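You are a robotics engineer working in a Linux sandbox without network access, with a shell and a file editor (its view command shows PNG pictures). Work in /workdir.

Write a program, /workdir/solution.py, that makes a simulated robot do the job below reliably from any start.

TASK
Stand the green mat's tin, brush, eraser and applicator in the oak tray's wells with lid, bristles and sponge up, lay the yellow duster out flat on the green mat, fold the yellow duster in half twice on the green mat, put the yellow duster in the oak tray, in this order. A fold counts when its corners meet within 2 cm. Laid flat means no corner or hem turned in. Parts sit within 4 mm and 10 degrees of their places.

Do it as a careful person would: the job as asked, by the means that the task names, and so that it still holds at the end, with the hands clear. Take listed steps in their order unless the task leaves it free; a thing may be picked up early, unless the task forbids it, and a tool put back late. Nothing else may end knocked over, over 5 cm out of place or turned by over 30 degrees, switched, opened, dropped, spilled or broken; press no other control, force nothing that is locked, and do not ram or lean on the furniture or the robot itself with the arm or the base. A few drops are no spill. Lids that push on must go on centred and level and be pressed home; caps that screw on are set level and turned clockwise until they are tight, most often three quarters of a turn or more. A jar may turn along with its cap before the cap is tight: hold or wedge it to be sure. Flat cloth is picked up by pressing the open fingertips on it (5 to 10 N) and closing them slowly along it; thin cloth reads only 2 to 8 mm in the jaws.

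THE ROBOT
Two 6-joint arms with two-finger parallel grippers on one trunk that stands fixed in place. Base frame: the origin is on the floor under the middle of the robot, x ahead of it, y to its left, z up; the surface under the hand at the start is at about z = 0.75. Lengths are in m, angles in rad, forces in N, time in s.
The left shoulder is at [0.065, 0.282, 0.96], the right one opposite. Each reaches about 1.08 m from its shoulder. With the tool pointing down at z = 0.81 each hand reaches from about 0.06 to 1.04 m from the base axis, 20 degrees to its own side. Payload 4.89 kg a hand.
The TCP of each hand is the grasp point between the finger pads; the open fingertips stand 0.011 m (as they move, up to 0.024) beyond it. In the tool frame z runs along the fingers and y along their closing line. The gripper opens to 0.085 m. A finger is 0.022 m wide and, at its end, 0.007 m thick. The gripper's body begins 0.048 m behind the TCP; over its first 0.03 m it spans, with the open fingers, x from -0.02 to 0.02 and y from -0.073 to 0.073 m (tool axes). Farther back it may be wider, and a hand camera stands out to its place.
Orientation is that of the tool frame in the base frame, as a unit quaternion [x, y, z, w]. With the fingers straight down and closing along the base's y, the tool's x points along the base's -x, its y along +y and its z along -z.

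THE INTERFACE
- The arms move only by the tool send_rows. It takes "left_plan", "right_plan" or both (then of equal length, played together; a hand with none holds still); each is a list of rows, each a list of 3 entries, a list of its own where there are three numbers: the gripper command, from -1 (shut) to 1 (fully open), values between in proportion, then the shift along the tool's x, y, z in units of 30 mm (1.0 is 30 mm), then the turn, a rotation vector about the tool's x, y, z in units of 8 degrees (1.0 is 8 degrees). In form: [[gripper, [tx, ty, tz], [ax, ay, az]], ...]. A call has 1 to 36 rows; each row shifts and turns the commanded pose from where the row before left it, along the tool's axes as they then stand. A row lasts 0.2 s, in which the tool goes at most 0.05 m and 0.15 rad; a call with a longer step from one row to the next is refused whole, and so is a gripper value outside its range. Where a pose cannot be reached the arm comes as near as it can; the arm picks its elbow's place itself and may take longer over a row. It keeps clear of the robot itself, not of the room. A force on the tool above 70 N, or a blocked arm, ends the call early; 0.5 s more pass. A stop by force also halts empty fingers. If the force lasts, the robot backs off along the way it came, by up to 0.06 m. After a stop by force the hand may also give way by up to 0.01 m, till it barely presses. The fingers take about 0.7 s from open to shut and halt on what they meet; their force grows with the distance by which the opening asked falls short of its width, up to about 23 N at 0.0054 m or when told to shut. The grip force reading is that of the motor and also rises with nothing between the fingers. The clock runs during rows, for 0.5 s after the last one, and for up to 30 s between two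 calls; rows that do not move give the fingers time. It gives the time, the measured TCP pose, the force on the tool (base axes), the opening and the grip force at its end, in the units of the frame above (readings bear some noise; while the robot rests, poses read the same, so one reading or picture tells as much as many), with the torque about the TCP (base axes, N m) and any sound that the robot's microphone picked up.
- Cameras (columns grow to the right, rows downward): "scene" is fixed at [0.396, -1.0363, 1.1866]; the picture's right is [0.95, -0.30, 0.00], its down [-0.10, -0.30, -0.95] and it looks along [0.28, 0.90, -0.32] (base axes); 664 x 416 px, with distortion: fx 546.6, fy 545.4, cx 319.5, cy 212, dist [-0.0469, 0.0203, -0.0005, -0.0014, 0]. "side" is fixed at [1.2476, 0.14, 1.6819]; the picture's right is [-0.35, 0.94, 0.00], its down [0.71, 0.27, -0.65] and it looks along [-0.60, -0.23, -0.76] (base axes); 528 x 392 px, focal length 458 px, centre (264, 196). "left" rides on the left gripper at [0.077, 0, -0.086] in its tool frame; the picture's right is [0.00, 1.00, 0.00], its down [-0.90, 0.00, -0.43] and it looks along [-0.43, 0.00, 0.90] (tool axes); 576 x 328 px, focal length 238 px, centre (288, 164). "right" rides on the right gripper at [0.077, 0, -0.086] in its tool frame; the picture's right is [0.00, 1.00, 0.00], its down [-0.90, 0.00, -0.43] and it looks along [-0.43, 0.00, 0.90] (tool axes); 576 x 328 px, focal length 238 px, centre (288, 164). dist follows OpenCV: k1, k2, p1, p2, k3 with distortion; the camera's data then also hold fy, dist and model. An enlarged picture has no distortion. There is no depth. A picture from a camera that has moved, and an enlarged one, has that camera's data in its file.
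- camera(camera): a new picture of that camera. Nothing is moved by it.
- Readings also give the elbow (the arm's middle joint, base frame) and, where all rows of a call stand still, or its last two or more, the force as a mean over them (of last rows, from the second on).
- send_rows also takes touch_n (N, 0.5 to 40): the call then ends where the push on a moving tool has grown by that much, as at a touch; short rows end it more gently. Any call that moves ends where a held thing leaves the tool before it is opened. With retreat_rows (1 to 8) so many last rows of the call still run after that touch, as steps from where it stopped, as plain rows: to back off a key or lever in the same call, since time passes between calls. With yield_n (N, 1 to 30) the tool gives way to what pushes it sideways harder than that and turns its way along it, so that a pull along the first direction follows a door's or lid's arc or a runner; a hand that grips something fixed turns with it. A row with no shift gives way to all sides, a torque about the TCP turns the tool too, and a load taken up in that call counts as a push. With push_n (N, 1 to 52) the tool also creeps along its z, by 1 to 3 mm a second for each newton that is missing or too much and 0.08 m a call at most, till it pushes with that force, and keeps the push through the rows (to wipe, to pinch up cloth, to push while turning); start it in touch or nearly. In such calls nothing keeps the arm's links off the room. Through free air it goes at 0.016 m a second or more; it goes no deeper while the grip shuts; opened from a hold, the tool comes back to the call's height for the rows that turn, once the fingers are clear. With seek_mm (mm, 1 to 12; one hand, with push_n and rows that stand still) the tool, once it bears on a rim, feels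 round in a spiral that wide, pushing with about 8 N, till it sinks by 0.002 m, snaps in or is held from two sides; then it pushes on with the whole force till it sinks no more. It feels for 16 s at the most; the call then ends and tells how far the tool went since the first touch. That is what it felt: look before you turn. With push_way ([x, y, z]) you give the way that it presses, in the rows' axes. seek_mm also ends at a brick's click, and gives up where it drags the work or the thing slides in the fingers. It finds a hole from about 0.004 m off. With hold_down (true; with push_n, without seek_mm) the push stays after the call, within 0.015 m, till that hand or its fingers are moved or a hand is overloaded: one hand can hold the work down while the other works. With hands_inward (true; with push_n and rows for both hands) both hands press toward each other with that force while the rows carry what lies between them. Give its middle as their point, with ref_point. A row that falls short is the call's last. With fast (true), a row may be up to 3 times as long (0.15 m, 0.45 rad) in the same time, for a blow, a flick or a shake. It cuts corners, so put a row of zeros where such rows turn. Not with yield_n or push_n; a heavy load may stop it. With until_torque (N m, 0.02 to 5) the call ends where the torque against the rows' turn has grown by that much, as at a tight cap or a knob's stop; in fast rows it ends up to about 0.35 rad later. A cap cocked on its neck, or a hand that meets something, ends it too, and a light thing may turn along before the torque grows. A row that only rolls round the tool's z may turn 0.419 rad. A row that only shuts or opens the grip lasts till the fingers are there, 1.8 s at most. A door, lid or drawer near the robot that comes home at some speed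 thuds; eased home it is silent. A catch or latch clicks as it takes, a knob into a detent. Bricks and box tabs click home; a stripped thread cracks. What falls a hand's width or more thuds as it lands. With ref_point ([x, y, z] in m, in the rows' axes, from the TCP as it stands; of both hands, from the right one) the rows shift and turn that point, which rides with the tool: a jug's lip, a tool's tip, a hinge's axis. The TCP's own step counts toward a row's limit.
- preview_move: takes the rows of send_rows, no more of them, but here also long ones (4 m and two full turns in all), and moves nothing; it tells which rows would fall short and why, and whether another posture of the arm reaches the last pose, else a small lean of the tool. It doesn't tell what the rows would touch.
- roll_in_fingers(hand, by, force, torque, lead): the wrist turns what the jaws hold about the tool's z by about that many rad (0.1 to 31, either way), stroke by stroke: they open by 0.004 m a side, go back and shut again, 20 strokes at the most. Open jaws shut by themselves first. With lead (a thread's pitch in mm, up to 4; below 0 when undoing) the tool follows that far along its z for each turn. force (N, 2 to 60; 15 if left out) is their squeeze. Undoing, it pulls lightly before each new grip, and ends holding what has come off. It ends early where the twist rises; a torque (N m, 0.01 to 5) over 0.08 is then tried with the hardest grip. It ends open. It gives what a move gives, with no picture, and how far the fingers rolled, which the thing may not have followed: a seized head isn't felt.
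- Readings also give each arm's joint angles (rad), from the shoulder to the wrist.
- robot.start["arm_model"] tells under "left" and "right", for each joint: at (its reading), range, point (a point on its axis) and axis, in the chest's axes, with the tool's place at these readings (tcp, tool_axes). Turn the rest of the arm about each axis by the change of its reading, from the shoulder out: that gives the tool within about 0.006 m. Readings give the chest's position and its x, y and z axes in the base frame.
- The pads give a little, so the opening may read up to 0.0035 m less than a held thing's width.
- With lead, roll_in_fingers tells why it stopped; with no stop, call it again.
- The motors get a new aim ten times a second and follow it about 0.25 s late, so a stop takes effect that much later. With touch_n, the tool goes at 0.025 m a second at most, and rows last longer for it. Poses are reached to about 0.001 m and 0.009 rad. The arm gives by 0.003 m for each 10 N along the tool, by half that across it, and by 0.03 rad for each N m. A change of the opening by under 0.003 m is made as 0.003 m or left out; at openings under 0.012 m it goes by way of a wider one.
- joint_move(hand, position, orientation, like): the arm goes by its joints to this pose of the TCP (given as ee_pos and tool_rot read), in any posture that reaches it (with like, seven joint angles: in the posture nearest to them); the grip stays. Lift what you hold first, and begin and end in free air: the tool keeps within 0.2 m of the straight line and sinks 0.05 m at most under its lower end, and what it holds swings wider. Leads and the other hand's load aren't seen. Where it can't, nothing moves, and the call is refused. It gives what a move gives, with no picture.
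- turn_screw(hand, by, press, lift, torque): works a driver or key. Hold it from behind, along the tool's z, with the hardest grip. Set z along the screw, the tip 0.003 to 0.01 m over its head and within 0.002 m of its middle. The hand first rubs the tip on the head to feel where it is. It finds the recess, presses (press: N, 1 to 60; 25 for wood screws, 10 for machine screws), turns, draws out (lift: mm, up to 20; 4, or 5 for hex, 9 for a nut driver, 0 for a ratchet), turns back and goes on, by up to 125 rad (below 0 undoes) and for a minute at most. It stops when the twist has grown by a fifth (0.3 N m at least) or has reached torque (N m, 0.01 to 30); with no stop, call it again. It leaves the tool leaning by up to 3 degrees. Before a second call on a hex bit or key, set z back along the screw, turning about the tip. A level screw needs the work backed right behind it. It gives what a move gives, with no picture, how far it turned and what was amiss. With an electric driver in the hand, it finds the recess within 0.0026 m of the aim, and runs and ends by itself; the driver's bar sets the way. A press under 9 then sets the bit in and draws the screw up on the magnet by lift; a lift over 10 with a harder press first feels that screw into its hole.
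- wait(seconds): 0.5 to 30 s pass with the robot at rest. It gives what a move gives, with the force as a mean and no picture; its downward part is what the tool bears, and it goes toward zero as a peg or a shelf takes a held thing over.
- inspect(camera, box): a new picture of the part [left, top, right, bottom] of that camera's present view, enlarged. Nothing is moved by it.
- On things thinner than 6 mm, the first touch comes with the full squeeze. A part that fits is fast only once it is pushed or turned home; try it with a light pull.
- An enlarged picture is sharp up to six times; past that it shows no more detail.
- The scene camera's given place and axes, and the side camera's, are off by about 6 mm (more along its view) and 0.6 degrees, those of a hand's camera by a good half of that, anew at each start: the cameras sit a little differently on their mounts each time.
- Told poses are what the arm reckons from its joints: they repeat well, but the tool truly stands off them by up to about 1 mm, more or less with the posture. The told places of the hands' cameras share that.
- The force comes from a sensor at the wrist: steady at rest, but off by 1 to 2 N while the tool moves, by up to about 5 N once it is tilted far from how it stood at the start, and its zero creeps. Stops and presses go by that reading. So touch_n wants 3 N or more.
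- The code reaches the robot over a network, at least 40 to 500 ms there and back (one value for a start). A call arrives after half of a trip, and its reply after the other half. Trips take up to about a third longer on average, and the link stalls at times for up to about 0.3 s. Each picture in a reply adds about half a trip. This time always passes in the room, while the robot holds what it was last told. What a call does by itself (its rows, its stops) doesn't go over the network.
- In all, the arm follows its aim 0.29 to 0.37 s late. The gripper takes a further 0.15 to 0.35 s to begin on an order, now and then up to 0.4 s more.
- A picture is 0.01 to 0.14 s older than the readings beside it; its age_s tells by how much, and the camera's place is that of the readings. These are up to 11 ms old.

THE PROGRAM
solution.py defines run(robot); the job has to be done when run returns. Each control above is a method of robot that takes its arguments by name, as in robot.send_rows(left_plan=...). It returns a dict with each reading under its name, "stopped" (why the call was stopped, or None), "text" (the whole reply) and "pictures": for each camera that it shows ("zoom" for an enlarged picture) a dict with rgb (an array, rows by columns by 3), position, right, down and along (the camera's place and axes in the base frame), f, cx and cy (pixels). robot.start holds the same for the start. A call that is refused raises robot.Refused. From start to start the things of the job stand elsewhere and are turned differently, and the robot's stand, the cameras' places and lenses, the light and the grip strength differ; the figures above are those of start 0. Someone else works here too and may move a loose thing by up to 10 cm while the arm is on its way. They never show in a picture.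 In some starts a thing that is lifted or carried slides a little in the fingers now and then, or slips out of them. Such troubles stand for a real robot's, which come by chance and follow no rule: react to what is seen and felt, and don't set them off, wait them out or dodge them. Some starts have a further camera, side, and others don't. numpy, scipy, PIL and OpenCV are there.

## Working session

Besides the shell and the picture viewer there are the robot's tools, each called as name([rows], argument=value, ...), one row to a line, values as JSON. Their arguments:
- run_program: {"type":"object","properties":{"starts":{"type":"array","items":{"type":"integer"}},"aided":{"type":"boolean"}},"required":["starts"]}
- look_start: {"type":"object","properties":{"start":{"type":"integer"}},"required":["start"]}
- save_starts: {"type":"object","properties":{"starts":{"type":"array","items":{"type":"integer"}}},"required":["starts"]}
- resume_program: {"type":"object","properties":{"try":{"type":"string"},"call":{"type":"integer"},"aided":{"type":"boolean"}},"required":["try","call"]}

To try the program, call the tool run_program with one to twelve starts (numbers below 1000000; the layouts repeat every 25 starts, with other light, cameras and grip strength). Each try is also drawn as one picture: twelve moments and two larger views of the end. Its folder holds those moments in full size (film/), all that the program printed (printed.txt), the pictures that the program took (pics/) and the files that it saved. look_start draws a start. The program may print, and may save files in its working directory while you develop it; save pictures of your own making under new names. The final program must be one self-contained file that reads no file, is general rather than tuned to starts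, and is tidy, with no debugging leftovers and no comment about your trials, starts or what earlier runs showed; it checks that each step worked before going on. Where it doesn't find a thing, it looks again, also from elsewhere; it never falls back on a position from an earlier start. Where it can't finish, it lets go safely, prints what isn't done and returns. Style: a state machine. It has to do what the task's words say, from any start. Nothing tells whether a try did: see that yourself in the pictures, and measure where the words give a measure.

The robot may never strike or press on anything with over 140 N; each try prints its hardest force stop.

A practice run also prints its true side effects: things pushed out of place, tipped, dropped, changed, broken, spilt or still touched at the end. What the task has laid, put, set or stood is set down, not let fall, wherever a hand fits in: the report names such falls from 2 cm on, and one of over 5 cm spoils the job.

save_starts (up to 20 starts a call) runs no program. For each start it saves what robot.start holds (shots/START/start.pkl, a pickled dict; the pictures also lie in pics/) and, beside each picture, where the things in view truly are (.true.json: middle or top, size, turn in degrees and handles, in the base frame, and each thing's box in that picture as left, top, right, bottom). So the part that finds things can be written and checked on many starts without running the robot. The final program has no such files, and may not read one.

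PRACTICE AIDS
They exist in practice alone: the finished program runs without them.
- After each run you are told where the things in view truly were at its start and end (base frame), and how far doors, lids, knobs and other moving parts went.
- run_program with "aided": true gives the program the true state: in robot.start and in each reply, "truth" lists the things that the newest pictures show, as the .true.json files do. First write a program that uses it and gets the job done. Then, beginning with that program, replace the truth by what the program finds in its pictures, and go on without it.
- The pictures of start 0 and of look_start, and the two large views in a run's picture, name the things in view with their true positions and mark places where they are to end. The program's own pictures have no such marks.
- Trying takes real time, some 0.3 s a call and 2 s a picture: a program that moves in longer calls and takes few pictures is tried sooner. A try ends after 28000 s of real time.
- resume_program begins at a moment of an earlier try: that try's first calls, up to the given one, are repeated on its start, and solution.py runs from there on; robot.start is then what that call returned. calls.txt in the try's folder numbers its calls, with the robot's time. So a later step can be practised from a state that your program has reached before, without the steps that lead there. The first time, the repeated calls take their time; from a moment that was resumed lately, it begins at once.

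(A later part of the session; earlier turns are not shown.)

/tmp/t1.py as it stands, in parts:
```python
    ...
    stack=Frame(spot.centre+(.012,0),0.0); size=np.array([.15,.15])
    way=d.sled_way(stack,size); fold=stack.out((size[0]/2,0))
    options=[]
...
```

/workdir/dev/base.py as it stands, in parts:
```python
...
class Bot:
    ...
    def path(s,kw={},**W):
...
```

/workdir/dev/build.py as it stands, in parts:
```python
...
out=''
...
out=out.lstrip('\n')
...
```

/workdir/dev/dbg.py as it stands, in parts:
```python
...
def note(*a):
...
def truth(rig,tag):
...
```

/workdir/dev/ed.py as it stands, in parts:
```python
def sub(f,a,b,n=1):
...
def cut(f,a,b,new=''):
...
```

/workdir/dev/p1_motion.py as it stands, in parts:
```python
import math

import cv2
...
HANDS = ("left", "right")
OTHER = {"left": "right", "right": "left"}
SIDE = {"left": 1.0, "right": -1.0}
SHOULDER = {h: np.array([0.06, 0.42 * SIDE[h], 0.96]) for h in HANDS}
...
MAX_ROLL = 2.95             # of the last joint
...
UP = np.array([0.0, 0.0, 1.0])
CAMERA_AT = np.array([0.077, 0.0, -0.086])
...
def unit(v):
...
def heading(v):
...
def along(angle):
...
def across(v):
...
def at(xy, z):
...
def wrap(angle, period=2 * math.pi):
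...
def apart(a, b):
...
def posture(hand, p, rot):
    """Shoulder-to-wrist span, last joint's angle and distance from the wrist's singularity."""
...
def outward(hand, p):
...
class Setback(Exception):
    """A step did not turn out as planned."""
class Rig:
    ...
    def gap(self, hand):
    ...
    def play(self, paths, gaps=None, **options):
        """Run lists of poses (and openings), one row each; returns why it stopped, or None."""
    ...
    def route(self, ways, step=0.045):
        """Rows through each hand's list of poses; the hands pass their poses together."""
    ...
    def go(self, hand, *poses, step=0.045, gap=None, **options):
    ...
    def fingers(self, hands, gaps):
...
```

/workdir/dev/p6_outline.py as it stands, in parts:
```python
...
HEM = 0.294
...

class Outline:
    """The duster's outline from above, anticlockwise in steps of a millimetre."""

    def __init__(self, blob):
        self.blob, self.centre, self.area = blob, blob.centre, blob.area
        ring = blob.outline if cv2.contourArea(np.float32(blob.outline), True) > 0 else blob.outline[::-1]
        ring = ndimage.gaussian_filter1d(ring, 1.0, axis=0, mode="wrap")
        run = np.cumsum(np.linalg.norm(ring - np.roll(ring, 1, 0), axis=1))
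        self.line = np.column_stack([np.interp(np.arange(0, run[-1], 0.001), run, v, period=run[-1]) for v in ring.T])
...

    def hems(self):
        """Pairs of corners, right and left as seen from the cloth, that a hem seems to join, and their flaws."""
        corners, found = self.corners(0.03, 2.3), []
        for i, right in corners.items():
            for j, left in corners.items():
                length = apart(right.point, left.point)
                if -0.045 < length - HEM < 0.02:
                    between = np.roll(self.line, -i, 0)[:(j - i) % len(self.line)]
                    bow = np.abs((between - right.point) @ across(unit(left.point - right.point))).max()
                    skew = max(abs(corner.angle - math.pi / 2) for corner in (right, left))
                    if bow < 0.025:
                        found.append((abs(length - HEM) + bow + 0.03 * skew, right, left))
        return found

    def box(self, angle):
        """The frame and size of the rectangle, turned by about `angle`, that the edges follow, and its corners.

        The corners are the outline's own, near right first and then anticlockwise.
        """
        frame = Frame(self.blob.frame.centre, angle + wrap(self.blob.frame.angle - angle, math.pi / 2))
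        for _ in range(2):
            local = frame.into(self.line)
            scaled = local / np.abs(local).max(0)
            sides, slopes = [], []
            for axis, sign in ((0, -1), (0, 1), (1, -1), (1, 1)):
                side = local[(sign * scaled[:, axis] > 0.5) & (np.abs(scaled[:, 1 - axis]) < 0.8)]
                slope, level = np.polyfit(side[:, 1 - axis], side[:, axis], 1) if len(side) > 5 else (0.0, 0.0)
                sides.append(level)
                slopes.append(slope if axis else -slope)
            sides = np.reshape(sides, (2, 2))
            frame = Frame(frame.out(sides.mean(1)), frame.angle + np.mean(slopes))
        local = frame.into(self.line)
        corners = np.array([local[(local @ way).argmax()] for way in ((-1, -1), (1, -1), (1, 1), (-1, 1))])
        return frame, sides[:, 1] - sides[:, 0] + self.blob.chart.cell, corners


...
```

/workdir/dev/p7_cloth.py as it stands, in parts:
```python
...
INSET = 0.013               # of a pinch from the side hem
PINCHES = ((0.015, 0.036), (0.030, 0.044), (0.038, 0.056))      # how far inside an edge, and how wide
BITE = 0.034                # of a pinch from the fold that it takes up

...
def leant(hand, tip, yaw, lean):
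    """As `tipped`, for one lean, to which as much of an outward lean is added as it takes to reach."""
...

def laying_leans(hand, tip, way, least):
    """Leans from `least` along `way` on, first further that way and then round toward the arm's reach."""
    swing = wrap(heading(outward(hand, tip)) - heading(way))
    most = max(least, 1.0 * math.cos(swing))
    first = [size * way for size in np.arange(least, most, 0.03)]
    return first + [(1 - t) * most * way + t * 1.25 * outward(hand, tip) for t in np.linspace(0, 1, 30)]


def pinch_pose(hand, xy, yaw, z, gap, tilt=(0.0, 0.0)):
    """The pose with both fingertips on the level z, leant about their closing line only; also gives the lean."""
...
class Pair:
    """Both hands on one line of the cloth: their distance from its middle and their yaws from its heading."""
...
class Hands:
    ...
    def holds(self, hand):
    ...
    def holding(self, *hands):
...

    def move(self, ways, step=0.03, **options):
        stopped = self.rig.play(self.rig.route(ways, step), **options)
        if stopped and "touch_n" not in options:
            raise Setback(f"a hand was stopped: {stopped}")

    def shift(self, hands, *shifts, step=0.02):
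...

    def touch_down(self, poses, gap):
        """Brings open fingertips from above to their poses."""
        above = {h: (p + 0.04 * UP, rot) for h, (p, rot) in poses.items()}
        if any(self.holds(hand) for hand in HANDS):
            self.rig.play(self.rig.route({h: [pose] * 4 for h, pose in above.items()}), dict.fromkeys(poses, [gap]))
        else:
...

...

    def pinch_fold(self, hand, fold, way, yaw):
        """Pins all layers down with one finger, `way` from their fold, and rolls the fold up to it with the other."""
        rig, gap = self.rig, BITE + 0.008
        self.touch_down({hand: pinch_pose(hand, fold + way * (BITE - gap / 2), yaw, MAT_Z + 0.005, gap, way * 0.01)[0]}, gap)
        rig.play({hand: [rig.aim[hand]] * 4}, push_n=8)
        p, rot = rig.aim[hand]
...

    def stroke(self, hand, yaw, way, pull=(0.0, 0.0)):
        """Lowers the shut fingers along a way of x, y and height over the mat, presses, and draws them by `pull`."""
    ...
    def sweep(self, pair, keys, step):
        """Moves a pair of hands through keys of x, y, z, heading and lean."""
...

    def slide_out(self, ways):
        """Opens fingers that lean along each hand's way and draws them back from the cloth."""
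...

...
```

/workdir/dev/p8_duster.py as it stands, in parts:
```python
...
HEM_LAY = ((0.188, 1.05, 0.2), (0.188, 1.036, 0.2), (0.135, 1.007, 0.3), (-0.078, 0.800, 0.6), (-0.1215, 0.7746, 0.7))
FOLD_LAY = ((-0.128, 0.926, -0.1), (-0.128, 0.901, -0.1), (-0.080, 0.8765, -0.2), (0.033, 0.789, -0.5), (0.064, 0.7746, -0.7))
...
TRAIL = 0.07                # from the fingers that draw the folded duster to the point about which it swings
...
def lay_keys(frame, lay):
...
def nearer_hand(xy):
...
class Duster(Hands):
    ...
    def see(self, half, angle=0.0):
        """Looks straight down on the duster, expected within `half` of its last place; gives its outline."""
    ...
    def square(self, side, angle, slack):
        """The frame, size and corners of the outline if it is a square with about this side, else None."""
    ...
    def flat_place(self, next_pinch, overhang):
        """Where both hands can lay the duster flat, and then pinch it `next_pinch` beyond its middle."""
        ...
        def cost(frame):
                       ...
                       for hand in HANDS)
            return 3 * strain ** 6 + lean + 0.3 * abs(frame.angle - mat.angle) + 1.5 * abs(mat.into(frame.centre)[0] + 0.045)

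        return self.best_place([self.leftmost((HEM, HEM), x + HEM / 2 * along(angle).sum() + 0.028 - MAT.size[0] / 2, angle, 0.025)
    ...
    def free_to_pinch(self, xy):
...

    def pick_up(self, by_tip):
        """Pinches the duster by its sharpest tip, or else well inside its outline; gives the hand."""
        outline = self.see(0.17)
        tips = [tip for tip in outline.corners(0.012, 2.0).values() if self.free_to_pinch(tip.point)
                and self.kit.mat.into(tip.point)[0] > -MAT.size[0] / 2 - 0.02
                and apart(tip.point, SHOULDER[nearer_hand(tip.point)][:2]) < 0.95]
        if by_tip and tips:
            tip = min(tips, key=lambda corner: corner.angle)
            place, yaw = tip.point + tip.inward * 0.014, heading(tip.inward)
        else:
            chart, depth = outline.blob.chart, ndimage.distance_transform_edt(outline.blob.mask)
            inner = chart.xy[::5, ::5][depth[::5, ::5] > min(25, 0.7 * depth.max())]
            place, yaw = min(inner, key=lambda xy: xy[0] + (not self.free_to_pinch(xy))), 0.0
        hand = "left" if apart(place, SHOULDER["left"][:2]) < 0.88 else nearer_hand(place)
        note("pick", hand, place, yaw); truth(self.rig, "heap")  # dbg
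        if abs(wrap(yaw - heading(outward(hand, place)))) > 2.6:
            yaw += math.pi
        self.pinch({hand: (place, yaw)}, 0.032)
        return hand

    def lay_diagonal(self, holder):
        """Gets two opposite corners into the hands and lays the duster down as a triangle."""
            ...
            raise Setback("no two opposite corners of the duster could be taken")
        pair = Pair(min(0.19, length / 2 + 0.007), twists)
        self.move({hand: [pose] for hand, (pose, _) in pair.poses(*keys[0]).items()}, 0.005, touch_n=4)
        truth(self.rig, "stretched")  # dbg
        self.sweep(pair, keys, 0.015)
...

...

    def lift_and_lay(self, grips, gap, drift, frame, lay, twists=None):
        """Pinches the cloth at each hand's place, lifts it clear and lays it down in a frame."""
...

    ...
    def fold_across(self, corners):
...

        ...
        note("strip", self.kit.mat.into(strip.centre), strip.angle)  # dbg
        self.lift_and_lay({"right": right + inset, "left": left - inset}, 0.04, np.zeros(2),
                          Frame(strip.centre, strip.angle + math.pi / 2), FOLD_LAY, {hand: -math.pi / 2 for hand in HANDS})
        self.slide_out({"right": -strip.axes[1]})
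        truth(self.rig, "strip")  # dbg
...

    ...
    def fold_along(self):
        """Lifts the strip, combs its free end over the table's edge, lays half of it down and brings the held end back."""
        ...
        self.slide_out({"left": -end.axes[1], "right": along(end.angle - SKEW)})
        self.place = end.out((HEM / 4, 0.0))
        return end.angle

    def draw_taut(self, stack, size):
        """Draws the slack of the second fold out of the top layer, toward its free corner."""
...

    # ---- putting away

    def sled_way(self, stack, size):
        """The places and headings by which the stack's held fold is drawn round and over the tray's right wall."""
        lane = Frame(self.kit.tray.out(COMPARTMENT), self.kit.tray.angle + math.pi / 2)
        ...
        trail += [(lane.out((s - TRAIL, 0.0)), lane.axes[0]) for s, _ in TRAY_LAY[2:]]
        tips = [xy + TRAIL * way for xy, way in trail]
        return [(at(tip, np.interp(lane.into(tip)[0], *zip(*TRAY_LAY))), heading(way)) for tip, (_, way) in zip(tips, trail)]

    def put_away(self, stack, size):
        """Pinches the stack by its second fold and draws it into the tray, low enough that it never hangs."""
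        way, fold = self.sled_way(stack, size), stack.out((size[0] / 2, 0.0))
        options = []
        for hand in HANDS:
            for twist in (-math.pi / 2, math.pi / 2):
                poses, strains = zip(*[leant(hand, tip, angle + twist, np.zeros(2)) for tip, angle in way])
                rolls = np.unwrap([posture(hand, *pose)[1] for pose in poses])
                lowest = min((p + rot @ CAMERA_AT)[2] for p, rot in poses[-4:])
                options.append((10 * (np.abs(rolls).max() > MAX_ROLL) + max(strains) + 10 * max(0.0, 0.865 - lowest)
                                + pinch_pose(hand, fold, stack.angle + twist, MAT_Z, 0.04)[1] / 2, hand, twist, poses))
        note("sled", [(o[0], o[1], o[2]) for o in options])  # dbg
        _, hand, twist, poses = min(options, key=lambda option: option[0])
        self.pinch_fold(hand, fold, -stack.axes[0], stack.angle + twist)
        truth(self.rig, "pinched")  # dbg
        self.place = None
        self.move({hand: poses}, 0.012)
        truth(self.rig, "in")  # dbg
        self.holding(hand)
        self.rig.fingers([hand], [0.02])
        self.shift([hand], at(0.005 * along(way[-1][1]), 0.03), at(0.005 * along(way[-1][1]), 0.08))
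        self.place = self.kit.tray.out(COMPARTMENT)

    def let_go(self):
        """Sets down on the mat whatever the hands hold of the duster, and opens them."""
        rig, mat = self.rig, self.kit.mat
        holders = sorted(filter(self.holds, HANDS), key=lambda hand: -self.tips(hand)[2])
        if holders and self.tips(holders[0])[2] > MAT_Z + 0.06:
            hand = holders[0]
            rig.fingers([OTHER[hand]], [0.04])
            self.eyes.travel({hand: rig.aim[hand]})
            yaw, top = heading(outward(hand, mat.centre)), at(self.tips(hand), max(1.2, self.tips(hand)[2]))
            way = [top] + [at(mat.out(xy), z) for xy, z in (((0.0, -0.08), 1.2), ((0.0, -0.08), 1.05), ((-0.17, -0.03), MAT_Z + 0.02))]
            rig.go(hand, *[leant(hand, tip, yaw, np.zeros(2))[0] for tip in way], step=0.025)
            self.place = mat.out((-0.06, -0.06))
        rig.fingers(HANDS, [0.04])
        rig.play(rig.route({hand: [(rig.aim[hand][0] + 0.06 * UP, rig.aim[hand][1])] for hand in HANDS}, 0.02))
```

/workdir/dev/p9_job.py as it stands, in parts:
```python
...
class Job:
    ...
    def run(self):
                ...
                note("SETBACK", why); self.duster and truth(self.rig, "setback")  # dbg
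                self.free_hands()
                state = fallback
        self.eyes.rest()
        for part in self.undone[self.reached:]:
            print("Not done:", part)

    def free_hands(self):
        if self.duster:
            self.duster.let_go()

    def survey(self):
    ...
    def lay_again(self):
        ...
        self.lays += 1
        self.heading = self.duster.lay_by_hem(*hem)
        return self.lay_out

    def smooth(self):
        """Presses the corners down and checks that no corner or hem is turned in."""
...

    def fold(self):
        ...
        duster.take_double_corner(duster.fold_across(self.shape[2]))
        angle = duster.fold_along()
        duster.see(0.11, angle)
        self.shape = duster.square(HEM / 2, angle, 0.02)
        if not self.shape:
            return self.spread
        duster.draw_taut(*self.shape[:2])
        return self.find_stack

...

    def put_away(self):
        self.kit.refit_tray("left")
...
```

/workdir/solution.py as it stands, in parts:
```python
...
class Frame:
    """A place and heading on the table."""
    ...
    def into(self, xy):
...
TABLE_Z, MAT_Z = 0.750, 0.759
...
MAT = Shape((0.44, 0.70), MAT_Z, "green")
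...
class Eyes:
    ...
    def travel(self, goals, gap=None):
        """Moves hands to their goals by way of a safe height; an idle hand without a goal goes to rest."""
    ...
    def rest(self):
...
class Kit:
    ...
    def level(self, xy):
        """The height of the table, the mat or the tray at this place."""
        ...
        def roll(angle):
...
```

```bash
cd /workdir/dev; cat > /tmp/ed2.py <<'EOF'
from ed import *
cut('p7_cloth.py','    def touch_down(self','    def pinch_fold','''    def touch_down(self, poses, gaps):
        """Brings open fingertips from above to their poses."""
        above = {h: (p + 0.04 * UP, rot) for h, (p, rot) in poses.items()}
        if not any(self.holds(hand) for hand in HANDS):
            self.eyes.travel(above, max(gaps.values()))
        self.rig.play(self.rig.route({h: [pose] * 3 for h, pose in above.items()}), {h: [gap] for h, gap in gaps.items()})
        self.move({h: [pose] for h, pose in poses.items()}, 0.012)

    def pinch(self, tries, yaws):
        """Presses the fingertips on the cloth, shuts them along it and lifts a little to try the hold.

        Each hand goes through its `tries`, a place and an opening each, until it has a hold.
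        """
        rig = self.rig
        for k in range(max(map(len, tries.values()))):
            grips = {h: tries[h][k] for h in tries if k < len(tries[h]) and not self.holds(h)}
            if not grips:
                break
            self.touch_down({h: pinch_pose(h, xy, yaws[h], self.kit.level(xy) + 0.002, gap)[0] for h, (xy, gap) in grips.items()},
                            {h: gap for h, (_, gap) in grips.items()})
            rig.play({h: [rig.aim[h]] * 6 for h in grips},
                     {h: np.array([3, 3, 3, 2, 1, 0]) * gap / 3 for h, (_, gap) in grips.items()}, push_n=7)
            first = [(h, gap, round(pinch_pose(h, xy, yaws[h], MAT_Z, gap)[1], 2), rig.gap(h)) for h, (xy, gap) in grips.items()]  # dbg
            lifted = rig.route({h: [(rig.aim[h][0] + 0.035 * UP, rig.aim[h][1])] * 3 for h in grips}, 0.012)
            if rig.play(lifted):
                rig.play({h: path[-1:] * 3 for h, path in lifted.items()})
            note("pinched", k, first, [rig.gap(h) for h in grips])  # dbg
        self.holding(*tries)

''')
sub('p7_cloth.py','''PINCHES = ((0.015, 0.036), (0.030, 0.044), (0.038, 0.056))      # how far inside an edge, and how wide
''','''# Pinches at a corner, from the neatest to the surest: how far along the hem, how far inside it, and how wide.
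PINCHES = ((INSET, 0.015, 0.036), (0.016, 0.030, 0.044), (0.035, 0.036, 0.054))
''')
sub('p7_cloth.py','''MAT_Z + 0.005, gap, way * 0.01)[0]}, gap)''','''MAT_Z + 0.005, gap, way * 0.01)[0]}, {hand: gap})''')
sub('p6_outline.py','if -0.045 < length - HEM < 0.02:','if -0.075 < length - HEM < 0.03:')
sub('p6_outline.py','if bow < 0.025:','if bow < 0.04:')

sub('p8_duster.py','''            return 3 * strain ** 6 + lean + 0.3 * abs(frame.angle - mat.angle) + 1.5 * abs(mat.into(frame.centre)[0] + 0.045)
''','''            cramped = max(0.0, 0.55 - frame.out((HEM_LAY[-1][0], pair.half))[0])
            return (3 * strain ** 6 + lean + 20 * cramped + 0.3 * abs(frame.angle - mat.angle)
                    + 1.5 * abs(mat.into(frame.centre)[0] + 0.045))
''')
cut('p8_duster.py','    def pick_up(self','    def lay_diagonal','''    def pick_up(self, by_tip):
        """Pinches the duster by its sharpest tip, or else well inside its outline; gives the hand."""
        outline = self.see(0.17)
        tips = [tip for tip in outline.corners(0.012, 2.0).values() if self.free_to_pinch(tip.point)
                and self.kit.mat.into(tip.point)[0] > -MAT.size[0] / 2 - 0.02
                and apart(tip.point, SHOULDER[nearer_hand(tip.point)][:2]) < 0.95]
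        if by_tip and tips:
            tip = min(tips, key=lambda corner: corner.angle)
            tries, yaw = [(tip.point + tip.inward * inside, gap) for _, inside, gap in PINCHES[:2]], heading(tip.inward)
        else:
            chart, depth = outline.blob.chart, ndimage.distance_transform_edt(outline.blob.mask)
            inner = chart.xy[::5, ::5][depth[::5, ::5] > min(30, 0.7 * depth.max())]
            tries, yaw = [(min(inner, key=lambda xy: xy[0] + (not self.free_to_pinch(xy))), 0.05)], 0.0
        place = tries[0][0]
        hand = "left" if apart(place, SHOULDER["left"][:2]) < 0.88 else nearer_hand(place)
        note("pick", hand, place, yaw); truth(self.rig, "heap")  # dbg
        self.pinch({hand: tries}, {hand: yaw + math.pi * (abs(wrap(yaw - heading(outward(hand, place)))) > 2.6)})
        return hand

''')
cut('p8_duster.py','    def lift_and_lay(self','    def smooth(self','''    def lift_and_lay(self, twists, drift, slack, frame, lay):
        """Lifts the cloth that both hands have pinched, takes up the slack between them and lays it down in a frame."""
        left, right = (self.tips(hand)[:2] for hand in HANDS)
        pair, middle, keys = Pair(apart(left, right) / 2 + 0.001, twists), (left + right) / 2, lay_keys(frame, lay)
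        angle, top = frame.angle + wrap(heading(-across(left - right)) - frame.angle), keys[0][2] + 0.015
        self.sweep(pair, [(*middle, MAT_Z + 0.04, angle, 0.0), (*(middle + drift), MAT_Z + 0.6 * (top - MAT_Z), angle, 0.0),
                          (*(middle + drift), top, angle, 0.0), (*keys[0][:2], top, *keys[0][3:]), keys[0]], 0.025)
        if slack > 0.004:
            self.stretch(pair, pair.half + slack / 2, keys[0], 0.0015)
        self.rig.robot.wait(seconds=1)
        truth(self.rig, "hang")  # dbg
        self.sweep(pair, keys, 0.015)
        self.place = frame.centre

    def best_hem(self):
        """The best hem that both hands can pinch, or None."""
        options = []
        for hem in self.outline.hems():
            grips = [hem.spot(hand, *PINCHES[0][:2]) for hand in HANDS]
            lean = max(pinch_pose(hand, xy, hem.angle + math.pi / 2, MAT_Z, 0.04)[1] for hand, xy in zip(HANDS, grips))
            note("hem", hem.flaw, hem.length, lean, *grips, hem.inward)  # dbg
            if lean < 0.6 and all(self.free_to_pinch(xy) and self.kit.mat.into(xy)[0] > -0.24 for xy in grips):
                options.append((hem.flaw + 0.02 * lean + 0.012 * hem.inward[0], hem))
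        return min(options, key=lambda option: option[0])[1] if options else None

    def lay_by_hem(self, hem):
        """Lays the duster out by a hem: flat on the mat by a clean far one, else so that the far one is in reach next."""
        clean = hem.flaw < 0.025 and hem.inward @ along(hem.angle) < 0 and self.outline.area > 0.7 * HEM ** 2
        frame = self.flat_place(0.0, 0.0) if clean else self.flat_place(HEM / 2 - 0.02, 0.1)
        note("lay", clean, self.kit.mat.into(frame.centre), math.degrees(frame.angle), hem.length)  # dbg
        tries = {hand: [(hem.spot(hand, aside, inside), gap) for aside, inside, gap in PINCHES[not clean and corner.angle > 1.2:]]
                 for hand, corner in hem.corners.items()}
        angle = frame.angle + wrap(hem.angle - frame.angle)
        twists = self.twists({hand: tries[hand][0][0] for hand in HANDS}, angle, frame)
        self.pinch(tries, {hand: angle + twists[hand] for hand in HANDS})
        self.lift_and_lay(twists, hem.inward * 0.09, min(0.03, HEM - hem.length), frame, HEM_LAY)
        self.slide_out({hand: frame.axes[0] for hand in HANDS})
        return frame.angle

''')
sub('p8_duster.py','''        pair = Pair(min(0.19, length / 2 + 0.007), twists)
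        self.move({hand: [pose] for hand, (pose, _) in pair.poses(*keys[0]).items()}, 0.005, touch_n=4)
''','''        pair = Pair(length / 2 - 0.02, twists)
        self.stretch(pair, min(0.19, length / 2 + 0.007), keys[0], 0.005)
''')
sub('p7_cloth.py','''    def slide_out(self''','''    def stretch(self, pair, half, key, step):
        """Widens a pair of hands to `half`, or until the cloth between them is taut."""
        pair.half = half
        if self.rig.play(self.rig.route({hand: [pose] for hand, (pose, _) in pair.poses(*key).items()}, step), touch_n=4):
            pair.half = min(half, apart(self.tips("left"), self.tips("right")) / 2)
        note("stretch", half, pair.half)  # dbg

    def slide_out(self''')
sub('p7_cloth.py','''    def move(self, ways, step=0.03, **options):
        stopped = self.rig.play(self.rig.route(ways, step), **options)
        if stopped and "touch_n" not in options:
''','''    def move(self, ways, step=0.03):
        stopped = self.rig.play(self.rig.route(ways, step))
        if stopped:
''')
sub('p8_duster.py','''        self.lift_and_lay({"right": right + inset, "left": left - inset}, 0.04, np.zeros(2),
                          Frame(strip.centre, strip.angle + math.pi / 2), FOLD_LAY, {hand: -math.pi / 2 for hand in HANDS})
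''','''        self.pinch({"right": [(right + inset, 0.04)], "left": [(left - inset, 0.04)]}, dict.fromkeys(HANDS, heading(-inset)))
        self.lift_and_lay(dict.fromkeys(HANDS, -math.pi / 2), 0.0, 0.0, Frame(strip.centre, strip.angle + math.pi / 2), FOLD_LAY)
''')
# hems as objects
sub('p6_outline.py','''class Outline:''','''class Hem:
    """Two corners that a hem seems to join, as the hands would share them, and how much speaks against it."""

    def __init__(self, first, second, bow):
        way = unit(second.point - first.point)
        self.inward, self.length = across(way), apart(first.point, second.point)
        self.corners = dict(zip(HANDS, sorted((first, second), key=lambda corner: corner.point @ (0.5, -1.0))))
        self.angle = heading(-across(self.corners["left"].point - self.corners["right"].point))
        self.flaw = abs(self.length - HEM) + bow + 0.03 * max(abs(corner.angle - math.pi / 2) for corner in (first, second))

    def spot(self, hand, aside, inside):
        return self.corners[hand].point - SIDE[hand] * aside * across(along(self.angle)) + inside * self.inward


class Outline:''')
cut('p6_outline.py','    def hems(self)','    def box(self','''    def hems(self):
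        corners, found = self.corners(0.03, 2.3), []
        for i, first in corners.items():
            for j, second in corners.items():
                if -0.075 < apart(first.point, second.point) - HEM < 0.03:
                    between = np.roll(self.line, -i, 0)[:(j - i) % len(self.line)]
                    bow = np.abs((between - first.point) @ across(unit(second.point - first.point))).max()
                    if bow < 0.04:
                        found.append(Hem(first, second, bow))
        return found

''')
sub('p9_job.py','self.duster.lay_by_hem(*hem)','self.duster.lay_by_hem(hem)')

# ---- fold check and draw taut
cut('p8_duster.py','    def draw_taut(self','    # ---- putting away','''    def draw_taut(self, corner, angle):
        """Draws the second fold's slack out of the top layer until it shows beyond the corner that rests under it."""
        for strokes in range(5):
            self.see(0.11, angle)
            stack, size, _ = self.outline.box(angle)
            beyond = -(Frame(corner, stack.angle).into(self.outline.line) @ (1, 0))[
                np.linalg.norm(self.outline.line - corner, axis=1) < 0.035].min(initial=1.0)
            note("taut", strokes, beyond * 1000, size * 1000); truth(self.rig, "taut")  # dbg
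            if beyond > 0.004:
                return
            if strokes < 4:
                place = stack.out((0.033, 0.022) - size / 2)
                self.stroke("right", stack.angle - math.pi / 2, [at(place + 0.01 * stack.axes[0], 0.035), at(place, 0.005)],
                            -0.007 * stack.axes[0])
        raise Setback("the second fold's corners do not meet")

''')
sub('p8_duster.py','''        self.place = end.out((HEM / 4, 0.0))
        return end.angle
''','''        self.place = end.out((HEM / 4, 0.0))
        self.draw_taut(end.out((0.0, -width / 2)), end.angle)
''')
sub('p9_job.py','''        angle = duster.fold_along()
        duster.see(0.11, angle)
        self.shape = duster.square(HEM / 2, angle, 0.02)
        if not self.shape:
            return self.spread
        duster.draw_taut(*self.shape[:2])
''','''        duster.fold_along()
''')
# ---- sled: keep the held fold square to its way, allow for where it is held
sub('p8_duster.py','''    def sled_way(self, stack, size):
        """The places and headings by which the stack's held fold is drawn round and over the tray's right wall."""''','''    def sled_way(self, stack, size, aside):
        """The places and headings by which the stack's fold, held `aside` from its middle, is drawn into the tray."""''')
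sub('p8_duster.py','''        tips = [xy + TRAIL * way for xy, way in trail]''','''        tips = [xy + TRAIL * way + aside * across(way) for xy, way in trail]''')
cut('p8_duster.py','    def put_away(self','        truth(self.rig, "pinched")','''    def put_away(self, stack, size):
        """Pinches the stack by its second fold and draws it into the tray, low enough that it never hangs."""
        def towing(hand, twist, aside):
            return zip(*[squarely(hand, tip, angle + twist) for tip, angle in self.sled_way(stack, size, aside)])

        def demerit(hand, twist):
            poses, strains = towing(hand, twist, 0.0)
            rolls = np.unwrap([posture(hand, *pose)[1] for pose in poses])
            camera = min((p + rot @ CAMERA_AT)[2] for p, rot in poses[-4:])
            return (10 * (np.abs(rolls).max() > MAX_ROLL) + max(strains) + 10 * max(0.0, 0.865 - camera)
                    + pinch_pose(hand, fold, stack.angle + twist, MAT_Z, 0.04)[1] / 2)

        fold = stack.out((size[0] / 2, 0.0))
        hand, twist = min(((hand, twist) for hand in HANDS for twist in (-math.pi / 2, math.pi / 2)), key=lambda way: demerit(*way))
        self.pinch_fold(hand, fold, -stack.axes[0], stack.angle + twist)
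        poses, _ = towing(hand, twist, stack.into(self.tips(hand)[:2])[1])
        note("sled", hand, twist, demerit(hand, twist), stack.into(self.tips(hand)[:2]))  # dbg
''')
sub('p8_duster.py','''        self.shift([hand], at(0.005 * along(way[-1][1]), 0.03), at(0.005 * along(way[-1][1]), 0.08))''',
'''        self.shift([hand], *[at(0.005 * self.kit.tray.axes[1], rise) for rise in (0.03, 0.08)])''')
sub('p7_cloth.py','''def laying_leans(''','''def squarely(hand, tip, yaw):
    """As `leant` for an upright tool, but turned so that, however it leans, its pads still stand along `yaw`."""
    (_, rot), _ = leant(hand, tip, yaw, np.zeros(2))
    return leant(hand, tip, yaw - wrap(heading(-rot[:, 0]) - yaw), np.zeros(2))


def laying_leans(''')
# ---- let go
cut('p8_duster.py','    def let_go(self)',None,'''    def let_go(self):
        """Sets down on the mat whatever the hands hold of the duster, and opens them."""
        rig, mat = self.rig, self.kit.mat
        holders = sorted(filter(self.holds, HANDS), key=lambda hand: -self.tips(hand)[2])
        if holders and self.tips(holders[0])[2] > MAT_Z + 0.07:
            hand = holders[0]
            rig.fingers([OTHER[hand]], [0.04])
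            self.eyes.travel({hand: rig.aim[hand]})
            yaw, top = heading(outward(hand, mat.centre)), at(self.tips(hand), max(1.18, self.tips(hand)[2]))
            way = [top] + [at(mat.out(xy), z) for xy, z in (((-0.02, -0.08), 1.18), ((-0.02, -0.08), 1.05), ((-0.17, -0.03), MAT_Z + 0.02))]
            rig.go(hand, *[leant(hand, tip, yaw, np.zeros(2))[0] for tip in way], step=0.025)
            self.place = mat.out((-0.07, -0.06))
        elif holders:
            rig.play(rig.route({h: [(rig.aim[h][0] - max(0.0, self.tips(h)[2] - MAT_Z - 0.015) * UP, rig.aim[h][1])] for h in holders},
                               0.01), touch_n=5)
        rig.fingers(HANDS, [0.04])
        rig.play(rig.route({hand: [(rig.aim[hand][0] + 0.06 * UP, rig.aim[hand][1])] for hand in HANDS}, 0.02))
''')
sub('p9_job.py','''                self.free_hands()
                state = fallback
        self.eyes.rest()
''','''                self.free_hands()
                state = fallback
        with contextlib.suppress(Setback, self.rig.robot.Refused):
            self.eyes.rest()
''')
sub('p9_job.py','''        if self.duster:
            self.duster.let_go()
''','''        with contextlib.suppress(Setback, self.rig.robot.Refused):
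            if self.duster:
                self.duster.let_go()
''')
sub('p1_motion.py','import math\n','import contextlib\nimport math\n')
EOF
PYTHONPATH=. python3 /tmp/ed2.py && python3 build.py && python3 -m pyflakes ../solution.py 2>&1 | grep -v "may be undefined\|import \*" | head; sed -i 's/d.sled_way(stack,size)/d.sled_way(stack,size,0)/' /tmp/t1.py; python3 /tmp/t1.py | grep flat
```

```text
1720 lines
python3.13: No module named pyflakes
(0.7, -0.19) flat [-0.025 -0.105] 0 rough [-0.013 -0.1  ] 5 strip [ 0.03 -0.07] -0.2 spot [-0.1   -0.055]
(0.85, -0.09) flat [-0.045 -0.105] 0 rough [-0.133 -0.105] 5 strip [-0.04 -0.07] -0.2 spot [-0.1   -0.055]
(0.85, -0.14) flat [-0.033 -0.1  ] 5 rough [-0.097 -0.135] 25 strip [-0.04 -0.07] -0.2 spot [-0.1   -0.055]
(0.85, -0.19) flat [ 0.003 -0.135] 25 rough [-0.097 -0.135] 25 strip [-0.04 -0.07] -0.2 spot [-0.1   -0.055]
(0.85, -0.29) flat [-0.033 -0.1  ] 5 rough [-0.097 -0.135] 25 strip [-0.04 -0.07] -0.2 spot [-0.1   -0.055]
(0.7, -0.14) flat [-0.025 -0.105] 0 rough [-0.013 -0.1  ] 5 strip [ 0.03 -0.07] -0.2 spot [-0.1   -0.055]
(0.75, -0.24) flat [-0.045 -0.105] 0 rough [-0.037 -0.135] 25 strip [-0.02 -0.07] -0.2 spot [-0.1   -0.055]
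(0.75, -0.09) flat [-0.045 -0.105] 0 rough [-0.065 -0.105] 0 strip [-0.02 -0.07] -0.2 spot [-0.1   -0.055]
(0.8, -0.14) flat [-0.045 -0.105] 0 rough [-0.113 -0.1  ] 5 strip [-0.04 -0.07] -0.2 spot [-0.1   -0.055]
(0.8, -0.24) flat [ 0.003 -0.135] 25 rough [-0.077 -0.135] 25 strip [-0.04 -0.07] -0.2 spot [-0.1   -0.055]
(0.75, -0.29) flat [-0.033 -0.1  ] 5 rough [-0.037 -0.135] 25 strip [-0.02 -0.07] -0.2 spot [-0.1   -0.055]
```

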